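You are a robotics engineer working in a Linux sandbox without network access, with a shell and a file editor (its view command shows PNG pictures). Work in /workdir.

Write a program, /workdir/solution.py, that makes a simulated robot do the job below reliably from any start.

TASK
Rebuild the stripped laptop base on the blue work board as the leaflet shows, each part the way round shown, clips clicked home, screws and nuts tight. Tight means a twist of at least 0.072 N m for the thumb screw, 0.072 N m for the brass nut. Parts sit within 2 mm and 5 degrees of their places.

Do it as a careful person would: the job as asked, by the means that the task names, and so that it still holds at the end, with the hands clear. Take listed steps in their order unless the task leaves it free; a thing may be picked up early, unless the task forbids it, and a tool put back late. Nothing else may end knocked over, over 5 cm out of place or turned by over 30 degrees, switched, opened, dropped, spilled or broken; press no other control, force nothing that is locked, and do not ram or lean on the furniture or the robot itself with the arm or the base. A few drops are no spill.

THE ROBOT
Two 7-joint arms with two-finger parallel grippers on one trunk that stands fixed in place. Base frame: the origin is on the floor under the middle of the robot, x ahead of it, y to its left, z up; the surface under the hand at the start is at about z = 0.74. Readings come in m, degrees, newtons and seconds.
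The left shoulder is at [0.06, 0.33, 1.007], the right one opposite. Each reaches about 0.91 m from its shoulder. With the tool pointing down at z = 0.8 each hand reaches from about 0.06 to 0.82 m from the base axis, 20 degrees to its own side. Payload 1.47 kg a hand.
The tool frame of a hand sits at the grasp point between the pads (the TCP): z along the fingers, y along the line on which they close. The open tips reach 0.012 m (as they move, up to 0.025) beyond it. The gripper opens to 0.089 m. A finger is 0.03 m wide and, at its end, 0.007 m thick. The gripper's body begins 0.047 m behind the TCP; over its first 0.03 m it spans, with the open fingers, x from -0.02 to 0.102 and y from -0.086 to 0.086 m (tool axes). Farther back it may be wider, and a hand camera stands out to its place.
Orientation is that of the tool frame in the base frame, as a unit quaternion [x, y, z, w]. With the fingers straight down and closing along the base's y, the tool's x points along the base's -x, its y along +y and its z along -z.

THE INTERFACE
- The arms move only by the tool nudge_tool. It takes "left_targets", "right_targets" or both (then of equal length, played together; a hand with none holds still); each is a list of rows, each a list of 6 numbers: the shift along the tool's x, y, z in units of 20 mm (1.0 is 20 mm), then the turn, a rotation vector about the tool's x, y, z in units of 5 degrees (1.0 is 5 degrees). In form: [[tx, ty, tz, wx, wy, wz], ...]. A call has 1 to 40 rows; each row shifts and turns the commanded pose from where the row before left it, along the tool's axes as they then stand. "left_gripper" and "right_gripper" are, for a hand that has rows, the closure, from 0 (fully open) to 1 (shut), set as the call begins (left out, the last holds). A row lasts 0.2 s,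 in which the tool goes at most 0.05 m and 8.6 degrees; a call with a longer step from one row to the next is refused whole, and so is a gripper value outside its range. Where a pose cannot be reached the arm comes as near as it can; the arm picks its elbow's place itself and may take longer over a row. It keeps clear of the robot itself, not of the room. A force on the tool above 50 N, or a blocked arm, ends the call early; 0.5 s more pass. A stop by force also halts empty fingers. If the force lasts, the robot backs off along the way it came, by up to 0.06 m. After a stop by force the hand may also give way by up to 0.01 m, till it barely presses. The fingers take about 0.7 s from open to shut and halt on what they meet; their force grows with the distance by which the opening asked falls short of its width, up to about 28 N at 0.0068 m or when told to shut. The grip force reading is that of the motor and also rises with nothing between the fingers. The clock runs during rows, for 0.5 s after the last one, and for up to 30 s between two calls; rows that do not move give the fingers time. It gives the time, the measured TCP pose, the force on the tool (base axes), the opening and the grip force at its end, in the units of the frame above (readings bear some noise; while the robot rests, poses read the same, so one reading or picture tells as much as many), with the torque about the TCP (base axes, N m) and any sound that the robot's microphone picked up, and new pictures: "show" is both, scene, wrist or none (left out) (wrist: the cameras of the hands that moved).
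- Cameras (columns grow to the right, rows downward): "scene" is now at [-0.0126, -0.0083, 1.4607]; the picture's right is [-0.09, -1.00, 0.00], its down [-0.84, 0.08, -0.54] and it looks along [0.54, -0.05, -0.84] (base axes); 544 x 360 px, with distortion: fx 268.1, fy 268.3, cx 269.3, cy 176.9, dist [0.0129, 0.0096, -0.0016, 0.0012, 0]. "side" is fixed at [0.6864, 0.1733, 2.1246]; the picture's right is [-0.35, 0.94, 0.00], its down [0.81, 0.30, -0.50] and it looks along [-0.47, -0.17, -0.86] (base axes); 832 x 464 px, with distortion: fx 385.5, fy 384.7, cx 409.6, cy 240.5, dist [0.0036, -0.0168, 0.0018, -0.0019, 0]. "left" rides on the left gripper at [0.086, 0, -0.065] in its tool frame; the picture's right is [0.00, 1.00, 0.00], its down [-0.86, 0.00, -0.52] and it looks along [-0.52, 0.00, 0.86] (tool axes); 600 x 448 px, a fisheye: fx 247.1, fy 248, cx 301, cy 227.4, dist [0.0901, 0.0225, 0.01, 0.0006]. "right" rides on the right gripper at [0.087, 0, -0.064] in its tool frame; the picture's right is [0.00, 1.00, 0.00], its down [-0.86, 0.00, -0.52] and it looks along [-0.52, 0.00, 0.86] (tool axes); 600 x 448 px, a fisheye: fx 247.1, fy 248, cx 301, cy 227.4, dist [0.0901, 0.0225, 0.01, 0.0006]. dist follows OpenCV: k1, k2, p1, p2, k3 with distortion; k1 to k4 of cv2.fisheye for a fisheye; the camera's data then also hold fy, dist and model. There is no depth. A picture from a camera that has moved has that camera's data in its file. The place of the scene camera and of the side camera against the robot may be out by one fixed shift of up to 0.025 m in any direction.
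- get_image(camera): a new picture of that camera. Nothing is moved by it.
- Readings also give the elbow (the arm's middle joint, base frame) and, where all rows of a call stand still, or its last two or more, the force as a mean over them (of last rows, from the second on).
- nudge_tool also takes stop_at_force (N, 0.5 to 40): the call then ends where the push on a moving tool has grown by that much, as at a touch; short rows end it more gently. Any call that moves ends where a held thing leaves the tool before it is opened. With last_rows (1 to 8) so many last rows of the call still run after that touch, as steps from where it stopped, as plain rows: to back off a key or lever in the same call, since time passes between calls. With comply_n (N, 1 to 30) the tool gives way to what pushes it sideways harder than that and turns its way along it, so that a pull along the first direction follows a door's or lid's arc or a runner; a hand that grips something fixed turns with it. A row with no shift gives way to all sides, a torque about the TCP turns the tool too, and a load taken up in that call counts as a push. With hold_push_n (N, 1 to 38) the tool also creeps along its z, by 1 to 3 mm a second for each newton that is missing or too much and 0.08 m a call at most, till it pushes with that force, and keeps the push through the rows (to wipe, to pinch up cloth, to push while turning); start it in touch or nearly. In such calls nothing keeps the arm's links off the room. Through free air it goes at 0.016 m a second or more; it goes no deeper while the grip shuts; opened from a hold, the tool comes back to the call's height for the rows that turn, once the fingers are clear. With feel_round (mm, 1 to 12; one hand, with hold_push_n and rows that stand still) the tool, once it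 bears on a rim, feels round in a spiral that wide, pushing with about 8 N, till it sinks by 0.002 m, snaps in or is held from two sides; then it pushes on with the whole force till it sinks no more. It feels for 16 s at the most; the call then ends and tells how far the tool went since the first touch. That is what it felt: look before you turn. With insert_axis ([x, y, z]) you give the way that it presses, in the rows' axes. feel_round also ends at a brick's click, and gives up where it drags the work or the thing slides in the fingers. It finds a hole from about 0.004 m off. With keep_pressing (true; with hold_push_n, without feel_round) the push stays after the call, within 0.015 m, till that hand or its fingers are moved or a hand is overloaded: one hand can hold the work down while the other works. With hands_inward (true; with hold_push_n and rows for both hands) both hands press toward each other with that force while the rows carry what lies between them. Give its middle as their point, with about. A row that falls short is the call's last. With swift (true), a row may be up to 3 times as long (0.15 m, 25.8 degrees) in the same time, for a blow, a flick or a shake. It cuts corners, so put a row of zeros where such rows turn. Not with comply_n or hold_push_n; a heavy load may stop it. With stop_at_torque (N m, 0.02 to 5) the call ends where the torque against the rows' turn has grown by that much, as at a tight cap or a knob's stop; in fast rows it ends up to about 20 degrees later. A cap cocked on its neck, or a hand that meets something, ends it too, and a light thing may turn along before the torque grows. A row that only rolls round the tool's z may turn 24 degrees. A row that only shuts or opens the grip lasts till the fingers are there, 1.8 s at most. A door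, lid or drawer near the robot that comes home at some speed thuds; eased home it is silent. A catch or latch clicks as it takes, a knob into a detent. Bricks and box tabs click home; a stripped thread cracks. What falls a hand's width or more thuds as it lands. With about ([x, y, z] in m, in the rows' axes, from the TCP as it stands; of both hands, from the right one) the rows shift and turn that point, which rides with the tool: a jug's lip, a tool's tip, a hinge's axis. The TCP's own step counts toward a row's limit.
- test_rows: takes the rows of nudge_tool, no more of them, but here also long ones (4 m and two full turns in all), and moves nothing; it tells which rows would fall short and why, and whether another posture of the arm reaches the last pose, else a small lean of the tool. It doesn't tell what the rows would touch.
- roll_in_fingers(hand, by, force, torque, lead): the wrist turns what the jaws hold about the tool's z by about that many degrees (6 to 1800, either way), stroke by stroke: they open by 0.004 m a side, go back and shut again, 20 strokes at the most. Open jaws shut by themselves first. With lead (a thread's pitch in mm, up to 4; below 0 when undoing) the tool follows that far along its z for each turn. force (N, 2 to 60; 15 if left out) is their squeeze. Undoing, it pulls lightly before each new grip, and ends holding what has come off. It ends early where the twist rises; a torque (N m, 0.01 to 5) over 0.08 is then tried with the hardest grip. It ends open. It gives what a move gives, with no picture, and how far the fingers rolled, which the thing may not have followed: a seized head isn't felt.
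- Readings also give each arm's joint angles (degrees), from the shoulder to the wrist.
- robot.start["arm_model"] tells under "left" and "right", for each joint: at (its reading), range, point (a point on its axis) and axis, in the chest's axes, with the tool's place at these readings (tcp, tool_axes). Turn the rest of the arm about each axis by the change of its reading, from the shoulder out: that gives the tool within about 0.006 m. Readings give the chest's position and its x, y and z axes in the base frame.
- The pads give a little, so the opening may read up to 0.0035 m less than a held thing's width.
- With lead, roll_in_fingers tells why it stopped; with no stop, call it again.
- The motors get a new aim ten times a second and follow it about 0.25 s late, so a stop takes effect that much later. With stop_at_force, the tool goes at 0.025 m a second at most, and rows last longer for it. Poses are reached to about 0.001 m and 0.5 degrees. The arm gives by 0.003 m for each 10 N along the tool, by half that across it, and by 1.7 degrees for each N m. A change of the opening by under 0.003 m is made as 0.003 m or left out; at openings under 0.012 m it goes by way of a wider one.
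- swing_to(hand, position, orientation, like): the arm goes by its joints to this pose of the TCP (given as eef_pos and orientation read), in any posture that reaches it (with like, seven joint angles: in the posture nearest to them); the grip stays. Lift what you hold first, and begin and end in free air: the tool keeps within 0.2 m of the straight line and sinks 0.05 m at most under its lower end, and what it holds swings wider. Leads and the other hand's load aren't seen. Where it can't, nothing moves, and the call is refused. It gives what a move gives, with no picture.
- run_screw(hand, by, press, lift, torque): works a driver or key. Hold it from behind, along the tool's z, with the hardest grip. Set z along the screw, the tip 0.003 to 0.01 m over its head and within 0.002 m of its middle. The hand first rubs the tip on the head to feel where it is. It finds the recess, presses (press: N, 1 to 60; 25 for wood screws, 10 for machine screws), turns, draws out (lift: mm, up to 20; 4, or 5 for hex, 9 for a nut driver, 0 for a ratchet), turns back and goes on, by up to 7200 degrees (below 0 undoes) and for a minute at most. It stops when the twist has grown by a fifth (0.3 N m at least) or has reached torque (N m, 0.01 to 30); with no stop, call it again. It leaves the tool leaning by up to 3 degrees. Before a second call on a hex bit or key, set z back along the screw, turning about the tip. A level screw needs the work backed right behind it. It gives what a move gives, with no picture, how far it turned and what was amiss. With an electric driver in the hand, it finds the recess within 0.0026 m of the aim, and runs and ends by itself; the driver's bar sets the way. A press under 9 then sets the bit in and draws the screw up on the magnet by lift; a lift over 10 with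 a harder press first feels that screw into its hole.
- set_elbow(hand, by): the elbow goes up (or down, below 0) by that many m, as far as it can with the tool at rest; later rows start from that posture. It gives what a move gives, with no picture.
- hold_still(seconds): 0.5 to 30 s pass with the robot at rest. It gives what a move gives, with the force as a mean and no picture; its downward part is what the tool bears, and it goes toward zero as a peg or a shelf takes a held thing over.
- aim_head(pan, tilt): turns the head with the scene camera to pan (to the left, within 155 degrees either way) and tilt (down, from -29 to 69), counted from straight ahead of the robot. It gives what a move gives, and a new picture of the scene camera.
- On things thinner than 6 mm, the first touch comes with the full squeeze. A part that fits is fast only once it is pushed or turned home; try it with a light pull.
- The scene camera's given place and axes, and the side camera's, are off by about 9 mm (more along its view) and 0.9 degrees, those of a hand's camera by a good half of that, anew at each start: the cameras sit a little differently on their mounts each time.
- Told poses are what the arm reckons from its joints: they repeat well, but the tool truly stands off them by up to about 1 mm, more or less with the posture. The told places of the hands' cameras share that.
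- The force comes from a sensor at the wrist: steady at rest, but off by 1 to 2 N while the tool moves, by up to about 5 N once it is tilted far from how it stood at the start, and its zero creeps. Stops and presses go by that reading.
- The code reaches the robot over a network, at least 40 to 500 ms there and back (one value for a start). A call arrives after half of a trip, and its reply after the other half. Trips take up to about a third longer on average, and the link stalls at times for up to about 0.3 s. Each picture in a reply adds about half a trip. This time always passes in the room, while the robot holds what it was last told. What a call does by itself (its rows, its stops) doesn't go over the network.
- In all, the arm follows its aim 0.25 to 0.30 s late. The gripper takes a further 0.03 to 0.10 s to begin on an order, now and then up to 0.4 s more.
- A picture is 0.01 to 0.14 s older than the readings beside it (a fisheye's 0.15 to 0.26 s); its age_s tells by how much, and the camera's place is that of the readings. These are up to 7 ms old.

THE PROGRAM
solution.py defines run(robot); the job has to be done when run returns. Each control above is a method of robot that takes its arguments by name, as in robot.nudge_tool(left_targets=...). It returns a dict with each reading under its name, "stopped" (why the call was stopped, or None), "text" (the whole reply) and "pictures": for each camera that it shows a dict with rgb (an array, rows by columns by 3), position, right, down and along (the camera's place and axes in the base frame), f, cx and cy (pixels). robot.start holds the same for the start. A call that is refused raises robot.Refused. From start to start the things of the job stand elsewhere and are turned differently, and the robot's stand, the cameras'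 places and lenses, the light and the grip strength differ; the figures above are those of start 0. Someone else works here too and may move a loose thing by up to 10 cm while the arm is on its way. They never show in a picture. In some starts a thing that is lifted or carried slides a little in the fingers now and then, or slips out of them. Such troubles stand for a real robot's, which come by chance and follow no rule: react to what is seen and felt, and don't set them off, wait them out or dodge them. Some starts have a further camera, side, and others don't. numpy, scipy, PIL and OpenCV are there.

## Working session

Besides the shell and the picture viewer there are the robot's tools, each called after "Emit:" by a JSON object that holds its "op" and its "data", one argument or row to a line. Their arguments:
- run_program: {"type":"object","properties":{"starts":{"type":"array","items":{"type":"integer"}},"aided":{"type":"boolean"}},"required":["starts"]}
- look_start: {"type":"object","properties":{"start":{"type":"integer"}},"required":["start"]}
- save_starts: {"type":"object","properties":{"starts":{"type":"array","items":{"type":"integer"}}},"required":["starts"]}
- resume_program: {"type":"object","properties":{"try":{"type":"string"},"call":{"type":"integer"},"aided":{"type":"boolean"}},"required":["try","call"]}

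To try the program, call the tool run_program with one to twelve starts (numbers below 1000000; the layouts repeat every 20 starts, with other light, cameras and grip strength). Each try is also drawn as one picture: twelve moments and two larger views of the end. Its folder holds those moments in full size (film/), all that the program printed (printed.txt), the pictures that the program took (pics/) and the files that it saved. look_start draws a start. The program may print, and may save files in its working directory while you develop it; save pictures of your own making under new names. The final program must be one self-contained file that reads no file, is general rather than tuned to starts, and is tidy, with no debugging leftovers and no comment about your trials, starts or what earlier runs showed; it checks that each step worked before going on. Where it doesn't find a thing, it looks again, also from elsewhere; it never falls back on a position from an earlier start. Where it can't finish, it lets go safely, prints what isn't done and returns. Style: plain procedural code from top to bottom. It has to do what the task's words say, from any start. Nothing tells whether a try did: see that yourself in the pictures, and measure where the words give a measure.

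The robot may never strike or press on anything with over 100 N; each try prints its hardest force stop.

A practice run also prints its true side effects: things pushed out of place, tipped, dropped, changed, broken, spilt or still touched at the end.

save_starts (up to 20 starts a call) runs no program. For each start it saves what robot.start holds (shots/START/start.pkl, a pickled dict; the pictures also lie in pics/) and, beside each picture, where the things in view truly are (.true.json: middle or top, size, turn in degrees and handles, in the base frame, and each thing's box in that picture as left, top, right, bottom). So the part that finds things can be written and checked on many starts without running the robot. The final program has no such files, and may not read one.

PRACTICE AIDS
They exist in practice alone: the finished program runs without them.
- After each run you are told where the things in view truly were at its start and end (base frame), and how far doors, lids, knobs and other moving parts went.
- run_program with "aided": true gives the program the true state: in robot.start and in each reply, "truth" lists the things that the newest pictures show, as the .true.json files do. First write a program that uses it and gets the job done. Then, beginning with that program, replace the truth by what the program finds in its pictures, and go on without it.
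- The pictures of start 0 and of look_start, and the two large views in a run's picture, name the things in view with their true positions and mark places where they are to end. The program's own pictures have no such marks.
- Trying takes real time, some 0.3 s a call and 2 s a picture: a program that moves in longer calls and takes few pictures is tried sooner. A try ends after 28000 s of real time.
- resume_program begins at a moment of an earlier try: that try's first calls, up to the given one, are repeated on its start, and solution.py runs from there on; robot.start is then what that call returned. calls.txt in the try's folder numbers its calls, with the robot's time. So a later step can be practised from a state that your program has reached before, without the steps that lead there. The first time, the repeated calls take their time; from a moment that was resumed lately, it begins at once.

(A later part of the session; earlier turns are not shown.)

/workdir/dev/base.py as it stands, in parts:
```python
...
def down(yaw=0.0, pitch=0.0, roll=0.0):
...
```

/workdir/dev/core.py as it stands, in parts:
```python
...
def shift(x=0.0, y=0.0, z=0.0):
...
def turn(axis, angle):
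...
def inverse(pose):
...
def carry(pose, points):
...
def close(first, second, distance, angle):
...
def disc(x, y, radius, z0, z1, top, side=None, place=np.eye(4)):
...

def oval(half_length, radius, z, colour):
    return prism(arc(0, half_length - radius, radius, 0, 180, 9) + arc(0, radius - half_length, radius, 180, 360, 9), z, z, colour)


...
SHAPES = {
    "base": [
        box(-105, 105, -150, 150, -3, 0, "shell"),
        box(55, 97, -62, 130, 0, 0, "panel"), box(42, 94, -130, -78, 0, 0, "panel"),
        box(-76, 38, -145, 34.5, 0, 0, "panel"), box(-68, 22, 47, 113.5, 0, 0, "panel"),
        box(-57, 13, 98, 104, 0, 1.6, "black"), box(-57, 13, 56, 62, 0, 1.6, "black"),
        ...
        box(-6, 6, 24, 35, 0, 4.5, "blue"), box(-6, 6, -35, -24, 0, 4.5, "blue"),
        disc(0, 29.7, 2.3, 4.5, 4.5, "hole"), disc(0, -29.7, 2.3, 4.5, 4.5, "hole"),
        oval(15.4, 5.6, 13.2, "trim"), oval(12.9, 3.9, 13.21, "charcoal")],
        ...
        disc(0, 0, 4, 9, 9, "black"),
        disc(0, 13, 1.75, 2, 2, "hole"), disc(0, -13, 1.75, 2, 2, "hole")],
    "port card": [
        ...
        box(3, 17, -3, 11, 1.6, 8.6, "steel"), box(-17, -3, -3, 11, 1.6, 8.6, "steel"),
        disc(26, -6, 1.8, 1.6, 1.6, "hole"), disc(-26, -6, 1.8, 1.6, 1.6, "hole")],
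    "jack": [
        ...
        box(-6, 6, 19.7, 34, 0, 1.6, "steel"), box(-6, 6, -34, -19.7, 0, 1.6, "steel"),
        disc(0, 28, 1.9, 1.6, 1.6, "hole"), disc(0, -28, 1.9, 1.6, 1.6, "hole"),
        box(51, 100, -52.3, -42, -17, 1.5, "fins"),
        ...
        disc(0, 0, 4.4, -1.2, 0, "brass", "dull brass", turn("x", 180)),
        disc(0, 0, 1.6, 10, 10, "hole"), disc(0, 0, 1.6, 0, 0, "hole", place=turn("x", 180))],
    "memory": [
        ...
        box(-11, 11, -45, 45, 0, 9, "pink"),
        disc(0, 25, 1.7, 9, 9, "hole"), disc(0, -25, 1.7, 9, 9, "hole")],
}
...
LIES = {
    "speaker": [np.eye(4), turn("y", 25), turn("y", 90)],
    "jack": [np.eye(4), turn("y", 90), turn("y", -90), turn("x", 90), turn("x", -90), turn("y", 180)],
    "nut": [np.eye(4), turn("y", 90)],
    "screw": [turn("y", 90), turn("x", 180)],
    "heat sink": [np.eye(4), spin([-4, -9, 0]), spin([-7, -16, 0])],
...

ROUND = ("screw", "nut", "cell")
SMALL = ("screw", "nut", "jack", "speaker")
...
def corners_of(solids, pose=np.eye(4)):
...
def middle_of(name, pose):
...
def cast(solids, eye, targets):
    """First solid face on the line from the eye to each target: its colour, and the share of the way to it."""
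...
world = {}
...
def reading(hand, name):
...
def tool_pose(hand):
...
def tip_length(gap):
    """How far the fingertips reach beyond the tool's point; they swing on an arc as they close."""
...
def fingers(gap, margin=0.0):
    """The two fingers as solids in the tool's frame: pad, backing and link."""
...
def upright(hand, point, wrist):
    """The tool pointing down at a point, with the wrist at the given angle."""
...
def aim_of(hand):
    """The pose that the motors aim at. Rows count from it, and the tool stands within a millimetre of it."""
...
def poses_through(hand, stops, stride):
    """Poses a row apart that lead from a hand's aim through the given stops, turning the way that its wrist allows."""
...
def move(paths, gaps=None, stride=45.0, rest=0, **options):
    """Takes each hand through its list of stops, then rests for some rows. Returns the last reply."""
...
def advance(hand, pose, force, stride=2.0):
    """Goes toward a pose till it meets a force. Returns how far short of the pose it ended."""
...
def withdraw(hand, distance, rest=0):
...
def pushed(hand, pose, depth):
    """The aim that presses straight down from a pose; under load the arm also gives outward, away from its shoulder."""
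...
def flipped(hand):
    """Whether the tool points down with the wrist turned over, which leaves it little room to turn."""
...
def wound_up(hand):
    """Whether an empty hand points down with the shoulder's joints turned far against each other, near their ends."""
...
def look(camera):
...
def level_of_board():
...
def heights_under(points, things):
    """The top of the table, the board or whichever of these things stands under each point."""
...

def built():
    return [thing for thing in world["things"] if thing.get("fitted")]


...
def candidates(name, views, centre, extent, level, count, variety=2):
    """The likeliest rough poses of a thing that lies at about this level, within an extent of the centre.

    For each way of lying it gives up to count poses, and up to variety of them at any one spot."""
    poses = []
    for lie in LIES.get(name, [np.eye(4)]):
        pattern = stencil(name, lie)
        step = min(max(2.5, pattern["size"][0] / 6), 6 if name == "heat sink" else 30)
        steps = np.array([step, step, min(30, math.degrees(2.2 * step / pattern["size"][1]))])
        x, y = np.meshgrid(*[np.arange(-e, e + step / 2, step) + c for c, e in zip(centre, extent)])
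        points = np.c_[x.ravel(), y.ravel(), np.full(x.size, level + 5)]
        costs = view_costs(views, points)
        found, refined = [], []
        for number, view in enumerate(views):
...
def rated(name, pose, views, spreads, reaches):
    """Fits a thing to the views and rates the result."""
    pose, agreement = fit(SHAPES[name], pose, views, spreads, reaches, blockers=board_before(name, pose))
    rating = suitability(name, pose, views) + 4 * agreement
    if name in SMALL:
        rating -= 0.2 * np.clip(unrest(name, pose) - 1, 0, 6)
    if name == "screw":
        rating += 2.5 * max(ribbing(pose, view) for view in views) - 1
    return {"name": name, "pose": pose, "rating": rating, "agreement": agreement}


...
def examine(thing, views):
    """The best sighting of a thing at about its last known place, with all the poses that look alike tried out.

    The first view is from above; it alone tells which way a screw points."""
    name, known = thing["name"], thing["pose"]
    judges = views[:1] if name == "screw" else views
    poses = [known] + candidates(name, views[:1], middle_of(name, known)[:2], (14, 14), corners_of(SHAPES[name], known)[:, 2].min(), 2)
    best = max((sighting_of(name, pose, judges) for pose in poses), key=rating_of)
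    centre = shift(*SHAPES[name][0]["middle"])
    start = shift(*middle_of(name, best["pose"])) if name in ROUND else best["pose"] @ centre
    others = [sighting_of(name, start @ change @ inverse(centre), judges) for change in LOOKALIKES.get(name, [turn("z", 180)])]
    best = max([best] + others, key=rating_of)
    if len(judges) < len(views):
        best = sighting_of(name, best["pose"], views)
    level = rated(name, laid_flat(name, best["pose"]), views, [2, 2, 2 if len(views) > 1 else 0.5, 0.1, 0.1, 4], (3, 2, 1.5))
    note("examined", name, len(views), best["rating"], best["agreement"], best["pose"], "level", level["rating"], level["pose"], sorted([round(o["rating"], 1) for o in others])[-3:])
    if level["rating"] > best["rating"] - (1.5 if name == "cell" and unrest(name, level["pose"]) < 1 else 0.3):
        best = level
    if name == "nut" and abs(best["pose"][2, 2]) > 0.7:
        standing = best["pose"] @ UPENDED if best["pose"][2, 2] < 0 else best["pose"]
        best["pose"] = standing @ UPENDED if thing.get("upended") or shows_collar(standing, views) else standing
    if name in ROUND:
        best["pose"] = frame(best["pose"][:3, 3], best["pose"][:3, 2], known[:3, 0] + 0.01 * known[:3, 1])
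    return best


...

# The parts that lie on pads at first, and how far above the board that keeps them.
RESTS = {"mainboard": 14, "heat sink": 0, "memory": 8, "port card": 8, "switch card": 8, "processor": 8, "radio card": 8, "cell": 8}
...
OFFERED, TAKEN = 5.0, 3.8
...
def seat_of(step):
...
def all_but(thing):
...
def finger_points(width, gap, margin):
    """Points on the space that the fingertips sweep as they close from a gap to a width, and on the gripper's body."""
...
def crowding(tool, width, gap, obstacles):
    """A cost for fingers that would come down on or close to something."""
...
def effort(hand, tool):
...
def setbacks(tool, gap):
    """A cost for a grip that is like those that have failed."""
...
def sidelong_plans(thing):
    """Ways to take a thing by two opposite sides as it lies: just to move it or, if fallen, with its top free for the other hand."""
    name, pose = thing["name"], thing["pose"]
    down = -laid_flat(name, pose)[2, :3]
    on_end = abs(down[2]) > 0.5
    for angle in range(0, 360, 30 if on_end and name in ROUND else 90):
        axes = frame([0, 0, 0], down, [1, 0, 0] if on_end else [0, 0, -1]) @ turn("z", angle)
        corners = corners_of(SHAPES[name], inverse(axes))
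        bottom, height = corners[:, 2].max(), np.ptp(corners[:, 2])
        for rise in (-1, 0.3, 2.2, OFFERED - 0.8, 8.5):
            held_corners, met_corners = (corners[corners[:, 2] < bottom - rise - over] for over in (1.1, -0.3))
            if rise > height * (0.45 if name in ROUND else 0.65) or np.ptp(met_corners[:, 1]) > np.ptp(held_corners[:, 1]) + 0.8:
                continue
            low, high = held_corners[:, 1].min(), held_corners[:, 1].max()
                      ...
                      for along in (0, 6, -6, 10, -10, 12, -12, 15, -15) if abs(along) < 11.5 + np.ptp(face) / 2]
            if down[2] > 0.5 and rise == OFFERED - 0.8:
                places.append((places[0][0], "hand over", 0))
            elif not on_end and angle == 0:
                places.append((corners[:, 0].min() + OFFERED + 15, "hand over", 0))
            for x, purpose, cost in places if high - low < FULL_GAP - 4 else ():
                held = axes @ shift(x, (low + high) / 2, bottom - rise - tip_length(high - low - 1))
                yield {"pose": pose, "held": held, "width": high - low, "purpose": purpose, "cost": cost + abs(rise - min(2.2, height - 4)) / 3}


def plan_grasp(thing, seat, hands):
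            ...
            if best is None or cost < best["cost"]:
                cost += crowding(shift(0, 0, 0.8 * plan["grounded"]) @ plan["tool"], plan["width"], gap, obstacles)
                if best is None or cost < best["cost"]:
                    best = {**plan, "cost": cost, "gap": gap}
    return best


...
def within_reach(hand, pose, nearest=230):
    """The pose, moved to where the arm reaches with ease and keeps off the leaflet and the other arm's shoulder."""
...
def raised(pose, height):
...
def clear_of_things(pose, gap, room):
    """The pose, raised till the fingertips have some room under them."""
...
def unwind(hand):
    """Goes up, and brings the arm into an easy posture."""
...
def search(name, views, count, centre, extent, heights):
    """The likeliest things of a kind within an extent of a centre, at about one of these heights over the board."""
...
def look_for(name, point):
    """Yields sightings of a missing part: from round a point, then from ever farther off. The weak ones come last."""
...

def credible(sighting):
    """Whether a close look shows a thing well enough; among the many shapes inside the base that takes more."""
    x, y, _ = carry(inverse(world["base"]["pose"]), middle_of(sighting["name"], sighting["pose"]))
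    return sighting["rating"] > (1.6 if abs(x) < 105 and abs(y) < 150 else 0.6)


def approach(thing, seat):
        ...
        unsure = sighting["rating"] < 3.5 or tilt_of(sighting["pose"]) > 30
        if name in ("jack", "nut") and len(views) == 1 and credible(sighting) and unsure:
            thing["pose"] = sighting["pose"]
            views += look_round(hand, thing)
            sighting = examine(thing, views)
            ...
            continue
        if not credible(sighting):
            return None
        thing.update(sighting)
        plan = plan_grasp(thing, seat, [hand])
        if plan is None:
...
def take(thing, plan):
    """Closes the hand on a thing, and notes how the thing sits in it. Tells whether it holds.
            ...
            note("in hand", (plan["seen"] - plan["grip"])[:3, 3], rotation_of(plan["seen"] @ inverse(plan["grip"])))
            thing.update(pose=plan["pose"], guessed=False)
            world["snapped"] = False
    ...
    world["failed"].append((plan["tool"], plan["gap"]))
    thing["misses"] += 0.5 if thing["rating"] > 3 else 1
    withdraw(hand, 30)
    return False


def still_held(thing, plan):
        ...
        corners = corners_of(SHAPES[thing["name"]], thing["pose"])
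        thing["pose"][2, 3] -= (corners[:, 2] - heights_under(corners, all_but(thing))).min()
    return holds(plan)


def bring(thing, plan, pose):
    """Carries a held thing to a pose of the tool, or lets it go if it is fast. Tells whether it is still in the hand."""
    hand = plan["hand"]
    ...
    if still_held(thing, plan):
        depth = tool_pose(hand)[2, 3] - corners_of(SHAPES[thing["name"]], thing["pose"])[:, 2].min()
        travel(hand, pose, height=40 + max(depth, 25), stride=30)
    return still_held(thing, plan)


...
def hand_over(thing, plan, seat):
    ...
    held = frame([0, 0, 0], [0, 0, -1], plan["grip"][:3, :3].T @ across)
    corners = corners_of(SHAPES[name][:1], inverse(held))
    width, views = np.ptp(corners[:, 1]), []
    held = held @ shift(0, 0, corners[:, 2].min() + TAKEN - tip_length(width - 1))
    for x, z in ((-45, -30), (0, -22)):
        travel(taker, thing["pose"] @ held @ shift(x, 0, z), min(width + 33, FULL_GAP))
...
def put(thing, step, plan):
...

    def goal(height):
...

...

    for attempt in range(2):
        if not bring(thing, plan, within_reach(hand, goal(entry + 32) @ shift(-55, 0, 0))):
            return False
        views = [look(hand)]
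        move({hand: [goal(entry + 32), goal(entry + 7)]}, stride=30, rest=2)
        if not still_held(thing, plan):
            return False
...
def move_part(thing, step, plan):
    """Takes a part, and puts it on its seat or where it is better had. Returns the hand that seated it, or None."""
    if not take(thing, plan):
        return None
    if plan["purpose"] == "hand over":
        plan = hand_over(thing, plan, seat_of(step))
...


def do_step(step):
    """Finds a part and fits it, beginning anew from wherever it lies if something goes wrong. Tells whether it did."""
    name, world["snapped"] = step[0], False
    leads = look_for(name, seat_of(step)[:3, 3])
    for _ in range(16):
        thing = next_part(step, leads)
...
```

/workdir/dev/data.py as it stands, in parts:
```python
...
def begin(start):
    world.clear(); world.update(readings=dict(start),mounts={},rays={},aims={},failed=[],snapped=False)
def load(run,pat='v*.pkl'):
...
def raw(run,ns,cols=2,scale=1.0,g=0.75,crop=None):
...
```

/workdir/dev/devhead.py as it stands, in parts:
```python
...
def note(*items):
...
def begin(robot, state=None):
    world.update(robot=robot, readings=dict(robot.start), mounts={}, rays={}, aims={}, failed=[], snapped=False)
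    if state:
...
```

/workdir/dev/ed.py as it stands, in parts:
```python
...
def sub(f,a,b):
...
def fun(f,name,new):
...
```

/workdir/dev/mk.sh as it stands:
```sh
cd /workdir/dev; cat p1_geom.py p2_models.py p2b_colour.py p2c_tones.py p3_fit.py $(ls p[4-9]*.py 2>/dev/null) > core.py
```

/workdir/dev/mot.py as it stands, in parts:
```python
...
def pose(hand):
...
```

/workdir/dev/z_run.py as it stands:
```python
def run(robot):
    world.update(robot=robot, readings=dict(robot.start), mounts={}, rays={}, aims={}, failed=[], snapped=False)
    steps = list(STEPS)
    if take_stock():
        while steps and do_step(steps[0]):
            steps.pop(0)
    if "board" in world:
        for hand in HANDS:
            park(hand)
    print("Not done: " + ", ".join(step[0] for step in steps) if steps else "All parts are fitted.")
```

```bash
cd /workdir/dev; cat > t.py <<'E'
from data import *
raw('014_start122',[30,31,32,70,75,77],cols=3,scale=0.85)
E
python t.py; grep examined ../runs/014_start122/log.txt | grep speaker | sed -E 's/ +/ /g' | cut -c1-220 | head -12
```

```text
 47 p023 118.0 examined speaker 1 4.47 0.82 [[412.77 365.14 748.01] r[ 0.2 -0.4 -112.2]] level 4.45 [[412.74 365.16 747.83] r[ 0. -0. -112.2]] [np.float64(2.0), np.float64(2.1), np.float64(2.4)]
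 49 p024 121.8 examined speaker 2 4.45 0.74 [[412.74 365.11 747.66] r[ 0. -0.3 67.7]] level 4.45 [[412.71 365.07 747.66] r[-0. -0. 67.7]] [np.float64(1.9), np.float64(3.3), np.float64(4.4)]
 66 p030 152.4 examined speaker 1 1.72 0.37 [[633.58 426.37 749.09] r[ 75.6 70.7 -64.2]] level 1.47 [[633.44 427.32 748.2 ] r[ 69.7 69. -69.7]] [np.float64(0.5), np.float64(0.6), np.float64(0.9)]
 68 p031 156.0 examined speaker 2 0.61 0.34 [[633.16 426.18 752.23] r[ 74.1 78.1 -68.6]] level 0.11 [[632.93 425.35 751.27] r[ 69.1 69.4 -69.1]] [np.float64(0.0), np.float64(0.6), np.float64(0.6)]
 70 p032 159.9 examined speaker 1 1.35 0.37 [[633.29 425.51 748.32] r[ 67.9 71.5 -69.1]] level 1.95 [[633.29 425.12 748.26] r[ 69.3 69.3 -69.3]] [np.float64(0.5), np.float64(0.8), np.float64(0.9)]
 72 p033 163.1 examined speaker 2 0.28 0.33 [[633.54 424.96 750.03] r[ 65.7 62.1 -67.3]] level -0.25 [[633.1 425.77 751.97] r[ 69.3 69.2 -69.3]] [np.float64(-0.4), np.float64(-0.4), np.float64(0.0)]
 150 p070 332.2 examined speaker 1 2.58 0.44 [[633.16 425.97 749.7 ] r[ 76. 78.6 -66.6]] level 3.25 [[633.09 424.92 748.37] r[ 69.2 69.3 -69.2]] [np.float64(1.2), np.float64(1.3), np.float64(1.9)]
 152 p071 335.8 examined speaker 2 0.95 0.34 [[633.08 426.1 751.11] r[ 75.6 77.2 -66.4]] level 0.51 [[633.1 425.34 751.09] r[ 69.3 69.3 -69.3]] [np.float64(0.5), np.float64(0.8), np.float64(0.9)]
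 154 p072 340.3 examined speaker 1 2.76 0.51 [[632.88 424.66 747.43] r[ 69.6 69.4 -68.9]] level 2.74 [[632.91 424.62 747.39] r[ 69.2 69.3 -69.2]] [np.float64(1.3), np.float64(1.8), np.float64(2.2)]
 156 p073 343.9 examined speaker 2 0.24 0.30 [[633.19 425.89 748.9 ] r[ 80.3 75.1 -59.5]] level 0.21 [[632.21 424.13 744.21] r[ 69.4 69.2 -69.4]] [np.float64(-0.1), np.float64(0.0), np.float64(0.1)]
 158 p074 348.3 examined speaker 1 2.35 0.39 [[633.35 426.14 749.19] r[ 75.3 71.1 -63.9]] level 2.23 [[633.12 427.26 748.34] r[ 69.7 69. -69.7]] [np.float64(0.8), np.float64(1.0), np.float64(1.4)]
 160 p075 351.9 examined speaker 2 0.95 0.37 [[633.06 426.89 747.15] r[ 67.9 67.1 -70.5]] level 0.87 [[633.13 427.18 747.48] r[ 69.7 69. -69.7]] [np.float64(0.3), np.float64(0.4), np.float64(0.6)]
```

View /tmp/a.png

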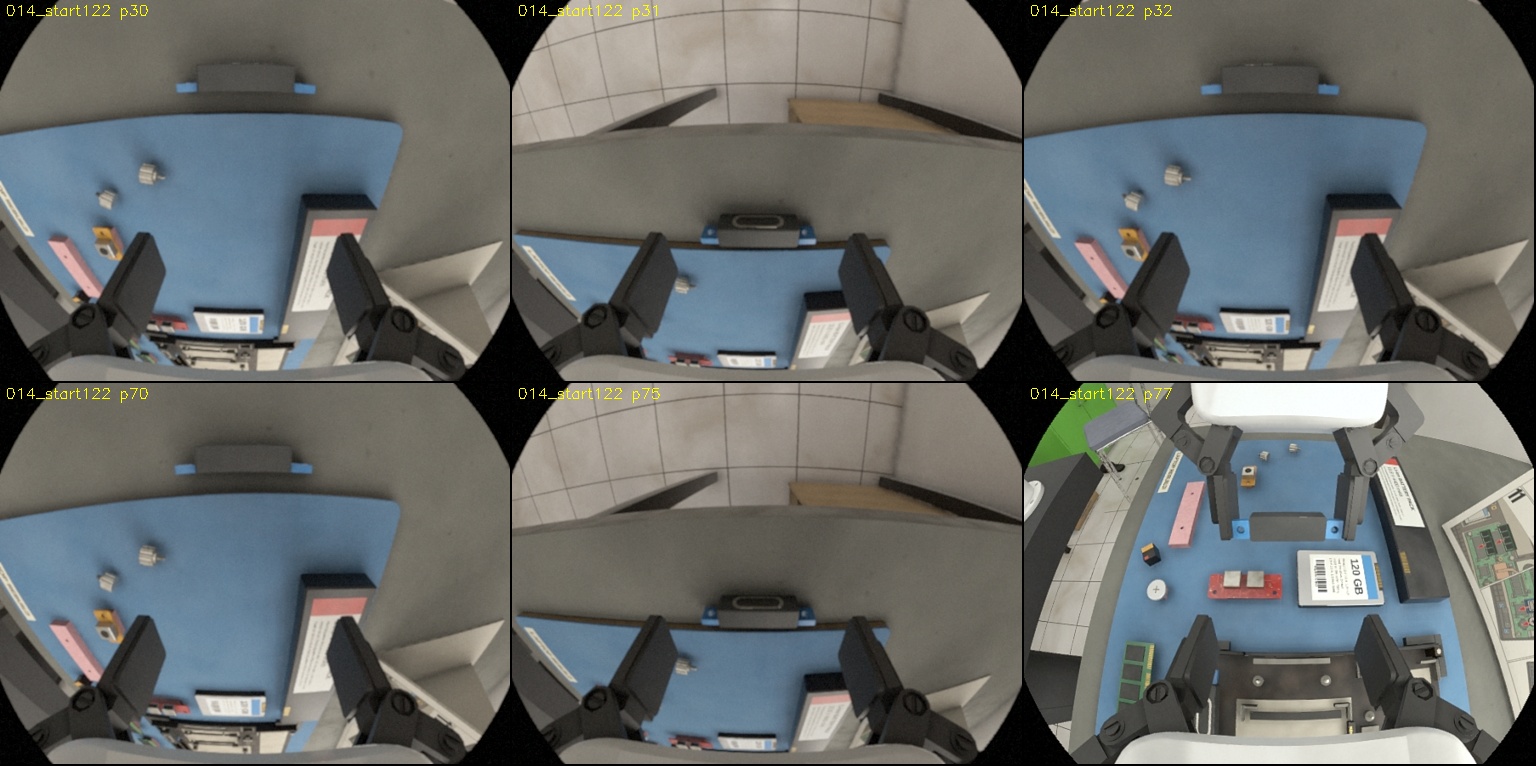

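```bash
cd /workdir/dev; cat > t.py <<'E'
from data import *
import os
for run in sorted(glob.glob('/workdir/runs/01[34]_*')):
    last={}; out=[]
    for f in sorted(glob.glob(run+'/p*.pkl')):
        k=pickle.load(open(f,'rb')); T=k.get('truth') or []
        T=T['things'] if isinstance(T,dict) else T
        for t in T:
            n=t['name']; c=np.array(t['centre'])*1000
            if n in last and math.dist(last[n][0],c)>25 and last[n][2]==0:
                out.append(f"{n} {last[n][0].round()}@{last[n][1]} -> {c.round()}@{f[-7:-4]}"); last[n]=(c,f[-7:-4],1)
            elif n not in last or last[n][2]==0: last[n]=(c,f[-7:-4],0)
    print(run[-12:]); 
    for o in out:
        m=re.search(r'-> \[(.*?)\]',o); z=float(m[1].split()[2]); 
        print('   ',o)
E
python t.py 2>&1 | awk '/start12[45]|start13[24]|start10[59]/{p=1;print;next} /start/{p=0} p' | cut -c1-140 | head -70; grep STEP ../runs/014_start124/log.txt; sed -n '/^def cast/,/^def /p' p3_fit.py
```

```text
013_start105
    laptop speaker [501. 513. 754.]@001 -> [575. 468. 754.]@001
    thumb screw [395. 434. 754.]@001 -> [556. 406. 754.]@001
    brass nut [ 390. -321.  753.]@001 -> [ 501. -365.  753.]@001
    laptop memory [385. 188. 758.]@001 -> [385.  86. 758.]@001
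    laptop mainboard [ 608. -220.  770.]@039 -> [468.  13. 806.]@040
013_start109
    laptop speaker [485. 415. 753.]@001 -> [393. 208. 754.]@001
    thumb screw [386. 324. 754.]@001 -> [371. 247. 754.]@001
    brass nut [ 404. -444.  753.]@001 -> [ 328. -426.  746.]@001
    laptop memory [385.  88. 758.]@001 -> [385. -14. 758.]@001
    laptop mainboard [ 608. -320.  770.]@025 -> [468. -87. 809.]@026
    socket processor [ 386. -101.  757.]@032 -> [ 532. -177.  801.]@033
    laptop heat sink [ 460. -265.  761.]@039 -> [ 520. -132.  808.]@040
014_start124
    laptop speaker [254. 327. 754.]@001 -> [266. 414. 754.]@001
    thumb screw [408. 479. 754.]@001 -> [338. 359. 754.]@001
    brass nut [ 434. -359.  753.]@001 -> [250. -70. 753.]@001
    laptop memory [285. 188. 758.]@001 -> [285.  86. 758.]@001
    laptop heat sink [ 334. -176.  761.]@025 -> [ 307. -223.  753.]@026
    laptop fan [ 306. -350.  753.]@025 -> [ 397. -166.  753.]@026
    small drive [460. 285. 752.]@072 -> [382. 175. 765.]@073
    orange switch card [368. 415. 760.]@091 -> [444. 230. 758.]@092
    red port card [375. 275. 760.]@118 -> [355. 189. 768.]@119
    power jack [223. 189. 748.]@132 -> [ 400. -173.  756.]@133
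014_start125
    laptop speaker [501. 512. 754.]@001 -> [575. 468. 754.]@001
    thumb screw [395. 434. 754.]@001 -> [556. 405. 754.]@001
    brass nut [ 390. -321.  753.]@001 -> [ 501. -365.  753.]@001
    laptop memory [385. 188. 758.]@001 -> [385.  86. 758.]@001
    laptop mainboard [ 608. -220.  770.]@025 -> [467.  12. 805.]@026
    radio card [385. -68. 757.]@010 -> [410. -44. 749.]@040
    clock cell [392. 270. 758.]@112 -> [506. -12. 767.]@118
    socket processor [380. -12. 757.]@142 -> [ 411. -198.  749.]@143
    laptop heat sink [ 380. -164.  754.]@155 -> [486. -48. 771.]@156
014_start132
    laptop speaker [546. 492. 754.]@001 -> [414. 502. 754.]@001
    thumb screw [354. 435. 754.]@001 -> [358. 283. 754.]@001
    brass nut [321.  28. 745.]@001 -> [ 460. -307.  753.]@001
    laptop memory [385. 188. 758.]@001 -> [385.  86. 758.]@001
    laptop mainboard [ 608. -219.  770.]@025 -> [467.  12. 807.]@026
    socket processor [385.  -2. 757.]@032 -> [545.  40. 764.]@033
    laptop heat sink [ 460. -166.  761.]@059 -> [630. -32. 809.]@060
014_start134
    laptop speaker [391. 410. 754.]@001 -> [526. 313. 754.]@001
    thumb screw [342.  83. 754.]@001 -> [532. 457. 754.]@001
    brass nut [ 329. -367.  745.]@001 -> [ 416. -295.  753.]@001
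    laptop memory [385. 138. 758.]@001 -> [385.  36. 758.]@001
    laptop mainboard [ 608. -270.  770.]@025 -> [475. -48. 770.]@026
    socket processor [385. -52. 757.]@055 -> [458. -87. 759.]@056
    laptop heat sink [ 418. -211.  759.]@073 -> [437. -59. 759.]@074
  44 p022   75.1 STEP 0 fan
  77 p032  159.1 STEP 1 speaker
 108 p042  204.6 STEP 2 speaker
 184 p069  341.4 STEP 3 drive
 243 p088  435.4 STEP 4 switch card
 319 p115  544.7 STEP 5 port card
 349 p125  583.6 STEP 6 jack
def cast(solids, eye, targets):
    """First solid face on the line from the eye to each target: its colour, and the share of the way to it."""
    lines = targets - eye
    lengths = np.linalg.norm(lines, axis=1)
    nearest = np.full(len(targets), np.inf)
    colours = np.full(len(targets), COLOUR_NAMES.index("any"))
    for solid in solids:
        to_middle = solid["middle"] - eye
        near = np.flatnonzero(to_middle @ to_middle - (lines @ to_middle / lengths) ** 2 <= solid["radius"] ** 2)
        if len(near) == 0:
            continue
        rates = lines[near] @ solid["normals"].T
        rates[np.abs(rates) < 1e-9] = 1e-9
        shares = (solid["limits"] - solid["normals"] @ eye) / rates
        entries = np.where(rates < 0, shares, -np.inf)
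        faces = entries.argmax(1)
        entry = entries.max(1)
        hit = (entry > 0) & (entry < np.where(rates > 0, shares, np.inf).min(1)) & (entry < nearest[near])
        nearest[near[hit]] = entry[hit]
        colours[near[hit]] = np.array([COLOUR_NAMES.index(c) for c in solid["colours"]])[faces[hit]]
    return colours, nearest


def in_sight(view, points, blockers=()):
```

```bash
cd /workdir/dev; mkdir -p old/c8; cp p*.py z_run.py devhead.py mkrun.py old/c8/; cat ed.py; cat mkrun.py; cat build.sh; cat p2b_colour.py | head -40; sed -n '/^def fit/,$p' p3_fit.py
```

```text
import re
def sub(f,a,b):
    s=open(f).read(); assert s.count(a)==1,(f,s.count(a),a[:60]); open(f,'w').write(s.replace(a,b))
def fun(f,name,new):
    s=open(f).read(); i=s.index(f'\ndef {name}(')+1; m=re.search(r'\n\n\n(?=\S)',s[i:]); j=i+m.start() if m else len(s.rstrip())
    open(f,'w').write(s[:i]+new.strip('\n')+s[j:] if new else s[:i]+s[j+3:])
"""python mkrun.py 'plan dict or ALL' [states: L=path ...] -> e_run.py   (L f: fresh start with a saved stock)"""
import sys,pickle,zlib,base64
plans=sys.argv[1]; states={}; limit=int(sys.argv.pop(2))
if plans=='ALL': plans='{L: list(range(19)) for L in range(20)}'
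for a in sys.argv[2:]:
    L,p=a.split('='); st=pickle.load(open('/workdir/runs/'+p,'rb'))
    st['dev']={k:st['dev'][k] for k in ('calls','pics')}
    if 'stock' in p and L.endswith('f'): st['dev']={'calls':0,'pics':0}; st['fresh']=True; [t.update(misses=0) for t in st['things']]; st['aims']={}
    states[int(L.rstrip('f'))]=base64.b64encode(zlib.compress(pickle.dumps(st))).decode()
open('/workdir/dev/e_run.py','w').write(f"""STATES={states!r}
LIMIT={limit}
PLANS={plans}
def run(robot):
    begin(robot)
    L = list(STATES)[0] if len(PLANS) == 1 and STATES else layout(robot)
    begin(robot, STATES.get(L)); world["layout"] = L
    try:
        if L not in STATES:
            if not take_stock(): print("NO STOCK"); return
            save_state("stock")
        elif world.pop("fresh", None):
            for hand in HANDS: swing(hand, parking_pose(hand, 180 - 140 * side_of(hand), 200))
        for i in PLANS[L]:
            if isinstance(i, str): exec(i); continue
            if isinstance(i, float): DEV["p"] = i; continue
            note("STEP", i, STEPS[i][0]); ok = do_step(STEPS[i]); save_state(i)
            if not ok: print("FAILED", i, STEPS[i][0]); note("FAILED", i)
            if not ok and i in (7, 10, 11): break
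        for hand in HANDS: park(hand)
        note("END")
    except Exception:
        traceback.print_exc()
""")
cd /workdir/dev; sh mk.sh; cat core.py devhead.py $1 > ../solution.py; python -c "import ast;ast.parse(open('../solution.py').read())"; python -m pyflakes ../solution.py 2>/dev/null
# ---------------------------------------------------------------- colours

# Usual brightness, blueness and greenness of each material, then the spread of each.
COLOURS = {
    "any": (0.00, 0.10, 0.00, 0.90, 0.70, 0.30),
    "hole": (-0.80, 0.10, 0.00, 0.55, 0.70, 0.18),
    "shell": (-0.85, 0.05, -0.01, 0.38, 0.07, 0.03),
    "panel": (0.39, 0.05, 0.02, 0.14, 0.04, 0.02),
    "plastic": (-0.22, 0.09, 0.01, 0.38, 0.05, 0.03),
    "casing": (0.39, 0.11, 0.03, 0.12, 0.05, 0.02),
    "black": (-0.75, 0.20, 0.00, 0.33, 0.13, 0.03),
    "charcoal": (-0.62, 0.16, 0.00, 0.28, 0.05, 0.025),
    "bed": (-0.50, 0.16, 0.02, 0.25, 0.06, 0.06),
    "cream": (0.35, 0.00, 0.05, 0.25, 0.13, 0.04),
    "blue": (0.03, 0.96, 0.06, 0.23, 0.14, 0.04),
    "trim": (0.20, 0.12, 0.01, 0.30, 0.05, 0.02),
    "steel": (0.20, 0.10, 0.02, 0.42, 0.15, 0.06),
    "knurl": (0.08, 0.17, 0.01, 0.36, 0.10, 0.02),
    "thread": (-0.45, 0.15, 0.02, 0.30, 0.20, 0.04),
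    "white": (0.56, 0.17, 0.00, 0.15, 0.04, 0.02),
    "gold": (0.23, -0.38, 0.15, 0.25, 0.18, 0.05),
    "orange": (0.07, -0.72, 0.15, 0.21, 0.17, 0.05),
    "red": (-0.17, -0.59, -0.35, 0.19, 0.21, 0.08),
    "green": (-0.13, 0.28, 0.30, 0.27, 0.09, 0.09),
    "ring": (0.09, -0.16, 0.02, 0.38, 0.27, 0.03),
    "copper": (0.05, -0.59, -0.03, 0.29, 0.16, 0.03),
    "fins": (-0.77, -0.33, -0.09, 0.37, 0.36, 0.06),
    "brass": (0.00, -0.45, 0.18, 0.40, 0.18, 0.07),
    "pink": (0.35, -0.06, -0.16, 0.20, 0.05, 0.02),
    "board": (-0.10, 0.73, 0.02, 0.20, 0.06, 0.02),
    "table": (-0.16, 0.11, 0.01, 0.17, 0.06, 0.02),
    "dull brass": (-0.45, -0.20, 0.14, 0.35, 0.30, 0.06),
}
def fit(solids, pose, views, spreads, reaches=(6, 3, 2, 1.5), axes=np.eye(4), blockers=()):
    """Refines a pose. The spreads limit its shifts along and turns about the given axes, through its middle."""
    corners = np.concatenate([s["corners"] for s in solids])
    pivot = shift(*carry(pose, corners.mean(0)))
    pivot[:3, :3] = axes[:3, :3]
    local = inverse(pivot) @ pose

    def moved(values):
        return pivot @ shift(*values[:3]) @ spin(values[3:]) @ local

    values, agreement = adjust(lambda v: [(solids, moved(v), view, blockers) for view in views], spreads, reaches)
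    return moved(values), agreement
```

```bash
cd /workdir/dev; cat > t.py <<'E'
from ed import *
# ---- models
f='p2_models.py'
sub(f,'''def oval(''','''def holes(places, radius, top):
    """The mouths of holes that go through a plate."""
    return [disc(x, side * y, radius, z, z, "hole", place=turn("x", 90 - 90 * side)) for x, y in places for side, z in ((1, top), (-1, 0))]


def oval(''')
sub(f,'''disc(0, 29.7, 2.3, 4.5, 4.5, "hole"), disc(0, -29.7, 2.3, 4.5, 4.5, "hole"),''','''*holes([(0, 29.7), (0, -29.7)], 2.3, 4.5),''')
sub(f,'''disc(0, 13, 1.75, 2, 2, "hole"), disc(0, -13, 1.75, 2, 2, "hole")],''','''*holes([(0, 13), (0, -13)], 1.75, 2)],''')
sub(f,'''disc(26, -6, 1.8, 1.6, 1.6, "hole"), disc(-26, -6, 1.8, 1.6, 1.6, "hole")],''','''*holes([(26, -6), (-26, -6)], 1.8, 1.6)],''')
sub(f,'''disc(0, 28, 1.9, 1.6, 1.6, "hole"), disc(0, -28, 1.9, 1.6, 1.6, "hole"),''','''*holes([(0, 28), (0, -28)], 1.9, 1.6),''')
sub(f,'''disc(0, 0, 1.6, 10, 10, "hole"), disc(0, 0, 1.6, 0, 0, "hole", place=turn("x", 180))],''','''*holes([(0, 0)], 1.6, 10)],''')
sub(f,'''disc(0, 25, 1.7, 9, 9, "hole"), disc(0, -25, 1.7, 9, 9, "hole")],''','''*holes([(0, 25), (0, -25)], 1.7, 9)],''')
sub(f,'''ROUND = (''','''# Further ways in which a thing may come to lie once it has slipped from the fingers.
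OVERTURNED = turn("x", 180)
FALLEN_LIES = {
    "speaker": [OVERTURNED], "switch card": [OVERTURNED, turn("y", 97)], "port card": [OVERTURNED, turn("x", -90)],
    "processor": [OVERTURNED], "memory": [OVERTURNED], "radio card": [OVERTURNED],
}

ROUND = (''')
# ---- looking
f='p5_look.py'
sub(f,'''def built():''','''def highest_near(points, things, margin):
    """The highest top within a margin of each point, for very many points at once."""
    low = points[..., :2].reshape(-1, 2).min(0) - margin
    cells = np.rint((points[..., :2] - low) / 1.5).astype(int)
    grid = np.indices(cells.reshape(-1, 2).max(0) + margin + 1)
    tops = heights_under(np.c_[low + 1.5 * grid.reshape(2, -1).T, np.zeros(grid[0].size)], things).reshape(grid[0].shape)
    reach = cv2.getStructuringElement(cv2.MORPH_ELLIPSE, (2 * round(margin / 1.5) + 1,) * 2)
    return cv2.dilate(tops, reach)[cells[..., 0], cells[..., 1]]


def built():''')
sub(f,'''    for lie in LIES.get(name, [np.eye(4)]):''','''    for lie in LIES.get(name, [np.eye(4)]) + FALLEN_LIES.get(name, []) * world["upset"]:''')
sub(f,'''    poses = [known] + candidates(name, views[:1], middle_of(name, known)[:2], (14, 14), corners_of(SHAPES[name], known)[:, 2].min(), 2)
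''','''    extent, count = ((45, 45), 3) if thing.get("fallen") else ((14, 14), 2)
    poses = [known] + candidates(name, views[:1], middle_of(name, known)[:2], extent, corners_of(SHAPES[name], known)[:, 2].min(), count)
''')
sub(f,'''    return {"name": name, "pose": pose, "rating": rating, "agreement": agreement}''','''    return {"name": name, "pose": pose, "rating": rating, "agreement": agreement, "fallen": False}''')
# ---- getting about
f='p8_about.py'
fun(f,'travel','''
def skimming(pose, thing, plan):
    """Stops on the way to a pose, or to just above it, that keep a held thing low over what lies under it."""
    corners = corners_of(SHAPES[thing["name"]])
    bulk = itertools.product(*[np.linspace(low, high, 2 + int((high - low) / 10)) for low, high in zip(corners.min(0), corners.max(0))])
    load = np.r_[carry(plan["grip"], list(bulk)), finger_points(plan["width"], plan["width"], 0)]
    stops = poses_through(plan["hand"], [pose], 20)
    points = np.array([carry(stop, load) for stop in stops])
    needs = (np.maximum(highest_near(points, all_but(thing), 8), level_of_board() + 9) + 7 - points[..., 2]).max(1)
    apart = np.abs(np.arange(len(stops))[:, None] - np.arange(len(stops)))
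    lifts = (needs - 8 * np.maximum(apart - 1, 0)).max(1)
    return [shift(0, 0, max(lift, 0)) @ stop for lift, stop in zip(lifts, stops)]


def overhead(hand, pose, height):
    """Stops that lead up, across and down to a pose."""
    now = aim_of(hand)
    stops = [] if close(shift(0, 0, pose[2, 3] - now[2, 3]) @ now, pose, 15, 15) else [raised(now, height), raised(pose, height)]
    return [stop for stop, end in zip(stops, (now, pose)) if stop[2, 3] > end[2, 3] + 1] + [pose]


def travel(hand, pose, gap=None, rest=2, height=85, load=None):
    """Goes to a pose, empty or with a load; if the arm's posture is in the way, it takes a better one and tries again."""
    for attempt in range(2):
        if attempt or wound_up(hand) or flipped(hand):
            note("UNWIND", attempt, inverse(pose) @ tool_pose(hand), reading(hand, "joint angles"))
            unwind(hand)
        stops = skimming(pose, *load) if load else overhead(hand, pose, height)
        reply = move({hand: stops}, None if gap is None else {hand: gap}, 25 if load else 45, rest)
        if close(tool_pose(hand), stops[-1], 5, 3) and not flipped(hand) or "left the tool" in reply["text"]:
            break
''')
sub(f,'''misses=0)''','''misses=0, fumbles=0)''')
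# ---- planning
f='p7_plan.py'
sub(f,'''# The parts that lie on pads''','''# Parts that may be dragged along under the fingertips.
DRAGGED = ("speaker", "port card", "jack", "screw", "processor", "nut", "memory", "cell", "radio card")

# The parts that lie on pads''')
sub(f,'''            if down[2] > 0.5 and rise == OFFERED - 0.8:
                places.append((places[0][0], "hand over", 0))
            elif not on_end and angle == 0:
''','''            if down[2] > 0.5 and rise == OFFERED - 0.8:
                places.append((places[0][0], "hand over", 0))
            elif down[2] > 0.5 and height < OFFERED and name not in ROUND:
                places += [(places[0][0] + end * 17, "hand over", 0) for end in (1, -1)]
            elif not on_end and angle == 0 and np.ptp(corners[:, 0]) > OFFERED + 3:
''')
sub(f,'''    """Ways to take a thing by two opposite sides as it lies: just to move it or, if fallen, with its top free for the other hand."""
''','''    """Ways to take a thing by two opposite sides as it lies: just to move it or, if fallen, to hand it over.

    For that, its top stays free for the other hand; of a thin thing, one end does."""
''')
sub(f,'''                cost += crowding(shift(0, 0, 0.8 * plan["grounded"]) @ plan["tool"], plan["width"], gap, obstacles)
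                if best is None or cost < best["cost"]:
                    best = {**plan, "cost": cost, "gap": gap}
    return best
''','''                crowded = crowding(shift(0, 0, 0.8 * plan["grounded"]) @ plan["tool"], plan["width"], gap, obstacles)
                if best is None or cost + crowded < best["cost"]:
                    best = {**plan, "cost": cost + crowded, "gap": gap, "crowded": crowded > 15}
    return best


def underside(thing):
    """Points all over the lower surface of a thing as it lies."""
    corners, back = corners_of(SHAPES[thing["name"]], thing["pose"]), inverse(thing["pose"])
    points = np.array(list(itertools.product(*[np.arange(low + 0.5, high, 2) for low, high in zip(corners.min(0), corners.max(0))][:2], [0])))
    eye = points.mean(0) - [0, 0, 1e5]
    shares = cast(SHAPES[thing["name"]], carry(back, eye), carry(back, points))[1]
    return (eye + shares[:, None] * (points - eye))[np.isfinite(shares)]


def plan_drag(thing, hand):
    """Where to set the shut fingertips on a thing, and the shift that takes it to more room without climbing over anything."""
    ways = np.array([[length * turn("z", bearing)[:3, 0] for length in range(0, 61, 6)] for bearing in range(0, 360, 15)])

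    def depths(points, margin):
        moved = ways[:, :, None] + np.expand_dims(points, (-3, -4))
        return highest_near(moved, all_but(thing), margin) - moved[..., 2]

    middle, tips, touches = middle_of(thing["name"], thing["pose"]), finger_points(-2, 0, 0)[:156], []
    for wrist, offset in itertools.product(range(40, 321, 20), (0, 9, -9)):
        tool = upright(hand, middle, wrist) @ shift(offset, 0, 0)
        touches.append(shift(0, 0, heights_under(carry(tool, tips), [thing]).max() - carry(tool, tips)[0, 2]) @ tool)
    sunk = depths(underside(thing), 0).max(-1)
    sunk -= max(sunk[0, 0], 0)
    climbs = np.maximum(sunk - np.minimum.accumulate(np.maximum(sunk, -6), 1) - 1, 0)
    crowds = np.clip(depths(underside(thing), 11) - np.minimum(sunk, 0)[..., None], 0, 5).mean(-1)
    rubs = np.maximum(depths(np.array([carry(tool, tips[::3]) for tool in touches]), 2).max(-1) + 0.5, 0)
    costs = 3 * np.maximum.accumulate(climbs + rubs, -1) + 2 * crowds + 0.02 * np.linalg.norm(ways, axis=-1)
    costs += 0.3 * np.array([effort(hand, tool) + setbacks(tool, 0) for tool in touches])[:, None, None]
    touch, bearing, length = np.unravel_index(costs[..., 2:].argmin(), costs[..., 2:].shape)
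    return touches[touch], ways[bearing, length + 2]
''')
# ---- handling
f='p9_handle.py'
sub(f,'''def credible(sighting):''','''def credible(sighting, allowance):''')
sub(f,'''    return sighting["rating"] > (1.6''','''    return sighting["rating"] + allowance > (1.6''')
sub(f,'''credible(sighting) and unsure''','''credible(sighting, 0) and unsure''')
sub(f,'''        if not credible(sighting):''','''        if not credible(sighting, 0.8 * bool(moves)):''')
sub(f,'''            thing["pose"] = sighting["pose"]
            views += look_round''','''            thing.update(sighting)
            views += look_round''')
sub(f,'''            thing.update(pose=plan["pose"], guessed=False)''','''            thing.update(pose=plan["pose"], guessed=False, fumbles=0)''')
sub(f,'''    thing["misses"] += 0.5 if thing["rating"] > 3 else 1
    withdraw(hand, 30)
    return False
''','''    thing.update(misses=thing["misses"] + (0.3 if thing["rating"] > 3 else 1), fumbles=thing["fumbles"] + 1)
    world["upset"] = True
    withdraw(hand, 30)
    return False


def drag(thing, hand):
    """Drags a thing that the fingers can't get round a little way, under their tips."""
    tool, way = plan_drag(thing, hand)
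    travel(hand, clear_of_things(tool @ shift(0, 0, -8), 0, 2), 0, height=62)
    short = advance(hand, tool @ shift(0, 0, 4), 3)
    start = pushed(hand, aim_of(hand), 1.5)
    move({hand: [start]})
    note("drag", short - 4, way, reading(hand, "force"))
    move({hand: [shift(*way) @ start]}, stride=4, stop_at_force=12)
    note("dragged", (aim_of(hand) - start)[:3, 3], reading(hand, "force"))
    thing.update(pose=shift(*(aim_of(hand) - start)[:3, 3] / 2) @ thing["pose"], fumbles=0, fallen=True)
    world["failed"] = [(tool, 0)]
    withdraw(hand, 30)
''')
sub(f,'''        thing["pose"][2, 3] -= (corners[:, 2] - heights_under(corners, all_but(thing))).min()
''','''        thing["pose"][2, 3] -= (corners[:, 2] - heights_under(corners, all_but(thing))).min()
        thing["fallen"] = world["upset"] = True
''')
sub(f,'''        depth = tool_pose(hand)[2, 3] - corners_of(SHAPES[thing["name"]], thing["pose"])[:, 2].min()
        travel(hand, pose, height=40 + max(depth, 25), stride=30)
''','''        travel(hand, pose, load=(thing, plan))
''')
sub(f,'''    """Carries a held thing to a pose of the tool, or lets it go if it is fast. Tells whether it is still in the hand."""''','''    """Carries a held thing to a pose of the tool or just above it, or lets it go if it is fast. Tells whether it is still held."""''')
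sub(f,'''    corners = corners_of(SHAPES[name][:1], inverse(held))
    width, views = np.ptp(corners[:, 1]), []
    held = held @ shift(0, 0, corners[:, 2].min() + TAKEN - tip_length(width - 1))
''','''    corners = corners_of(SHAPES[name], inverse(held))
    top = corners[corners[:, 2] < corners[:, 2].min() + TAKEN]
    width, views, (x, y, _) = np.ptp(top[:, 1]), [], (top.min(0) + top.max(0)) / 2
    if np.ptp(corners[:, 2]) < OFFERED:
        x = 2 * x - (inverse(held) @ plan["held"])[0, 3]
    held = held @ shift(x, y, top[:, 2].min() + TAKEN - tip_length(width - 1))
''')
sub(f,'''        if not bring(thing, plan, within_reach(hand, goal(entry + 32) @ shift(-55, 0, 0))):
            return False
        views = [look(hand)]
        move({hand: [goal(entry + 32), goal(entry + 7)]}, stride=30, rest=2)
''','''        if not bring(thing, plan, within_reach(hand, goal(entry + 9) @ shift(-50, 0, 0))):
            return False
        views = [look(hand)]
        move({hand: skimming(goal(entry + 7), thing, plan) + [goal(entry + 7)]}, stride=25, rest=2)
''')
sub(f,'''    if not take(thing, plan):
        return None
    if plan["purpose"] == "hand over":''','''    if thing["name"] in DRAGGED and thing["rating"] > 2.5 and thing["fumbles"] >= 2 - plan["crowded"]:
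        drag(thing, plan["hand"])
        return None
    if not take(thing, plan):
        return None
    if plan["purpose"] == "hand over":''')
sub(f,'''    name, world["snapped"] = step[0], False
    leads = look_for(name, seat_of(step)[:3, 3])
    for _ in range(16):''','''    name, leads = step[0], look_for(step[0], seat_of(step)[:3, 3])
    world.update(snapped=False, upset=False, failed=[])
    for _ in range(30):''')
sub('z_run.py','snapped=False','upset=False, snapped=False')
sub('devhead.py','failed=[], snapped=False','failed=[], upset=False, snapped=False')
sub('data.py','failed=[],snapped=False','failed=[],upset=False,snapped=False')
E
python t.py; sh mk.sh; python lint.py core.py; cat ts.py td.py tk.py | head -90
```

```text
undefined note in .examine
undefined note in .travel
undefined note in .locate_base
undefined note in .calibrate
undefined note in .search
undefined note in .approach
undefined note in .take
undefined note in .drag
undefined note in .still_held
undefined note in .bring
undefined note in .lay_down
undefined note in .hand_over
undefined note in .refit_host
undefined note in .follow_slip
undefined note in .start_thread
undefined note in .put
undefined note in .inspect
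undefined true_place in .inspect
undefined note in .press
undefined note in .run_down
undefined note in .set_round_head
undefined note in .tighten
unused globals: ['do_step', 'take_stock']
"""stock search offline: python ts.py run..."""
from data import *
LOG=[]
core.note=lambda *a: LOG.append(a)
def stock_views(run):
    st=pickle.load(open(f'/workdir/runs/{run}/state_stock.pkl','rb')); world.clear(); world.update(mounts=st['mounts'],rays={},base=st['base'],things=[st['base']])
    st['base']['fitted']=True
    vs=[pic(run,n) for n in (1,2,6,7,*range(11,23))]
    vs=[remounted(v,world['mounts'][v['camera']]) for v in vs]
    pose,ag=fit(SHAPES['board'],st['base']['pose'],vs,[2,2,0.01,0.01,0.01,0.5],(5,3,2,1.5))
    world['board']={'name':'board','pose':pose}
    [explain([world['base']],v,3000) for v in vs]
    return vs,ag
ORDER=("mainboard", "battery", "drive", "fan", "heat sink", "foam", "memory", "port card", "switch card","processor", "radio card", "cell", "speaker", "nut", "jack", "sticker", "screw", "pad")
if __name__=='__main__':
  for run in sys.argv[1:]:
    s=int(run.split('start')[1]); t0=time.time(); vs,ag=stock_views(run)
    for name in ORDER: f=search(name,vs,max(1,sum(st[0]==name for st in STEPS)),on_board(-45,0,0),(190,510),[RESTS.get(name,0)]); world['things']+=f+[pad_under(t) for t in f if name in RESTS]
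    T=truth(s); out=[]
    for t in world['things']:
        if t['name'] in SMALL:
            d=min([(np.linalg.norm(box_middle(t['name'],t['pose'])-c),tl) for n,c,y,tl in T if n==t['name']],default=(99,0))
            out.append(f"{t['name'][:2]} {t['rating']:.1f} e{d[0]:.0f} t{tilt_of(t['pose']):.0f}/{d[1]}")
    miss=[n for n,c,y,tl in T if not any(t['name']==n and np.linalg.norm(box_middle(n,t['pose'])-c)<12 for t in world['things'])]
    miss+=[n for n in set(x[0] for x in STEPS) if sum(t['name']==n for t in world['things'])<sum(x[0]==n for x in STEPS)]
    low=min((round(float(t['rating']),1),t['name']) for t in world['things'] if 'rating' in t)
    print(run,low,f"{time.time()-t0:.0f}s board",(world['board']['pose']-true_base(s))[:3,3].round(1),round(yaw_of(world['board']['pose']),2),round(ag,2),'|',', '.join(out),'MISS',miss)
"""search for dropped things"""
from data import *
core.note=lambda *a:None
for hs in ((0,10),(6,)):
  for run,name,ns,c in (('012_start0','memory',range(226,230),(494,-81,766)),('012_start0','memory',range(230,246),(494,-81,766)),('012_start2','screw',range(304,320),(664,93,757)),('012_start9','screw',range(143,147),(491,-93,766)),('012_start9','screw',range(147,163),(491,-93,766))):
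    vs=[pic(run,n) for n in ns]; setw(run,vs[0]); t=time.time(); account_for(vs); t1=time.time()
    S=search(name,vs,2,np.array(c)+[30,-40,0],(125,125),hs)
    print(hs,run[4:],name,len(vs),f'{t1-t:.0f}s {time.time()-t1:.0f}s',[(round(float(s['rating']),1),round(math.dist(middle_of(name,s['pose']),c))) for s in S[:6]])
"""rating at seats: true parts and empty seats"""
from data import *
core.note=lambda *a:None
pos={};neg={}
for run in ('012_start0','012_start12','012_start4','012_start9','012_start2','012_start13'):
    for l in logl(run):
        m=re.search(r'STEP (\d+)',l)
        if m: i=int(m[1])
        m=re.search(r'p(\d+) .* CHECK',l)
        if m:
            vs=[pic(run,int(m[1])-1),pic(run,int(m[1]))]; setw(run,vs[1]); st=STEPS[i]
            th=min([t for t in world['things'] if t['name']==st[0] and not t.get('fitted')],key=lambda t:math.dist(t['pose'][:3,3],seat_of(st)[:3,3]))
            account_for(vs,th); s=rated(st[0],th['pose'],vs,[2,2,2,2,2,3],(8,4,2,1.5))
            pos.setdefault(st[0],[]).append(f"{s['rating']:.1f}/{s['agreement']:.2f}/{(inverse(seat_of(st))@s['pose'])[2,3]:.1f}")
            for st2 in STEPS[i+1:]:
                if (st2[1]=='base' or i>7) and math.dist(seat_of(st2)[:2,3],seat_of(st)[:2,3])<65 and st2[0] not in ('heat sink','nut','mainboard'):
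                    s=rated(st2[0],seat_of(st2),vs,[2,2,2,2,2,3],(8,4,2,1.5)); neg.setdefault(st2[0],[]).append(f"{s['rating']:.1f}/{s['agreement']:.2f}")
for k in pos: print(k,' '.join(pos[k]),'\n    empty:',' '.join(neg.get(k,[])[:8]))
```

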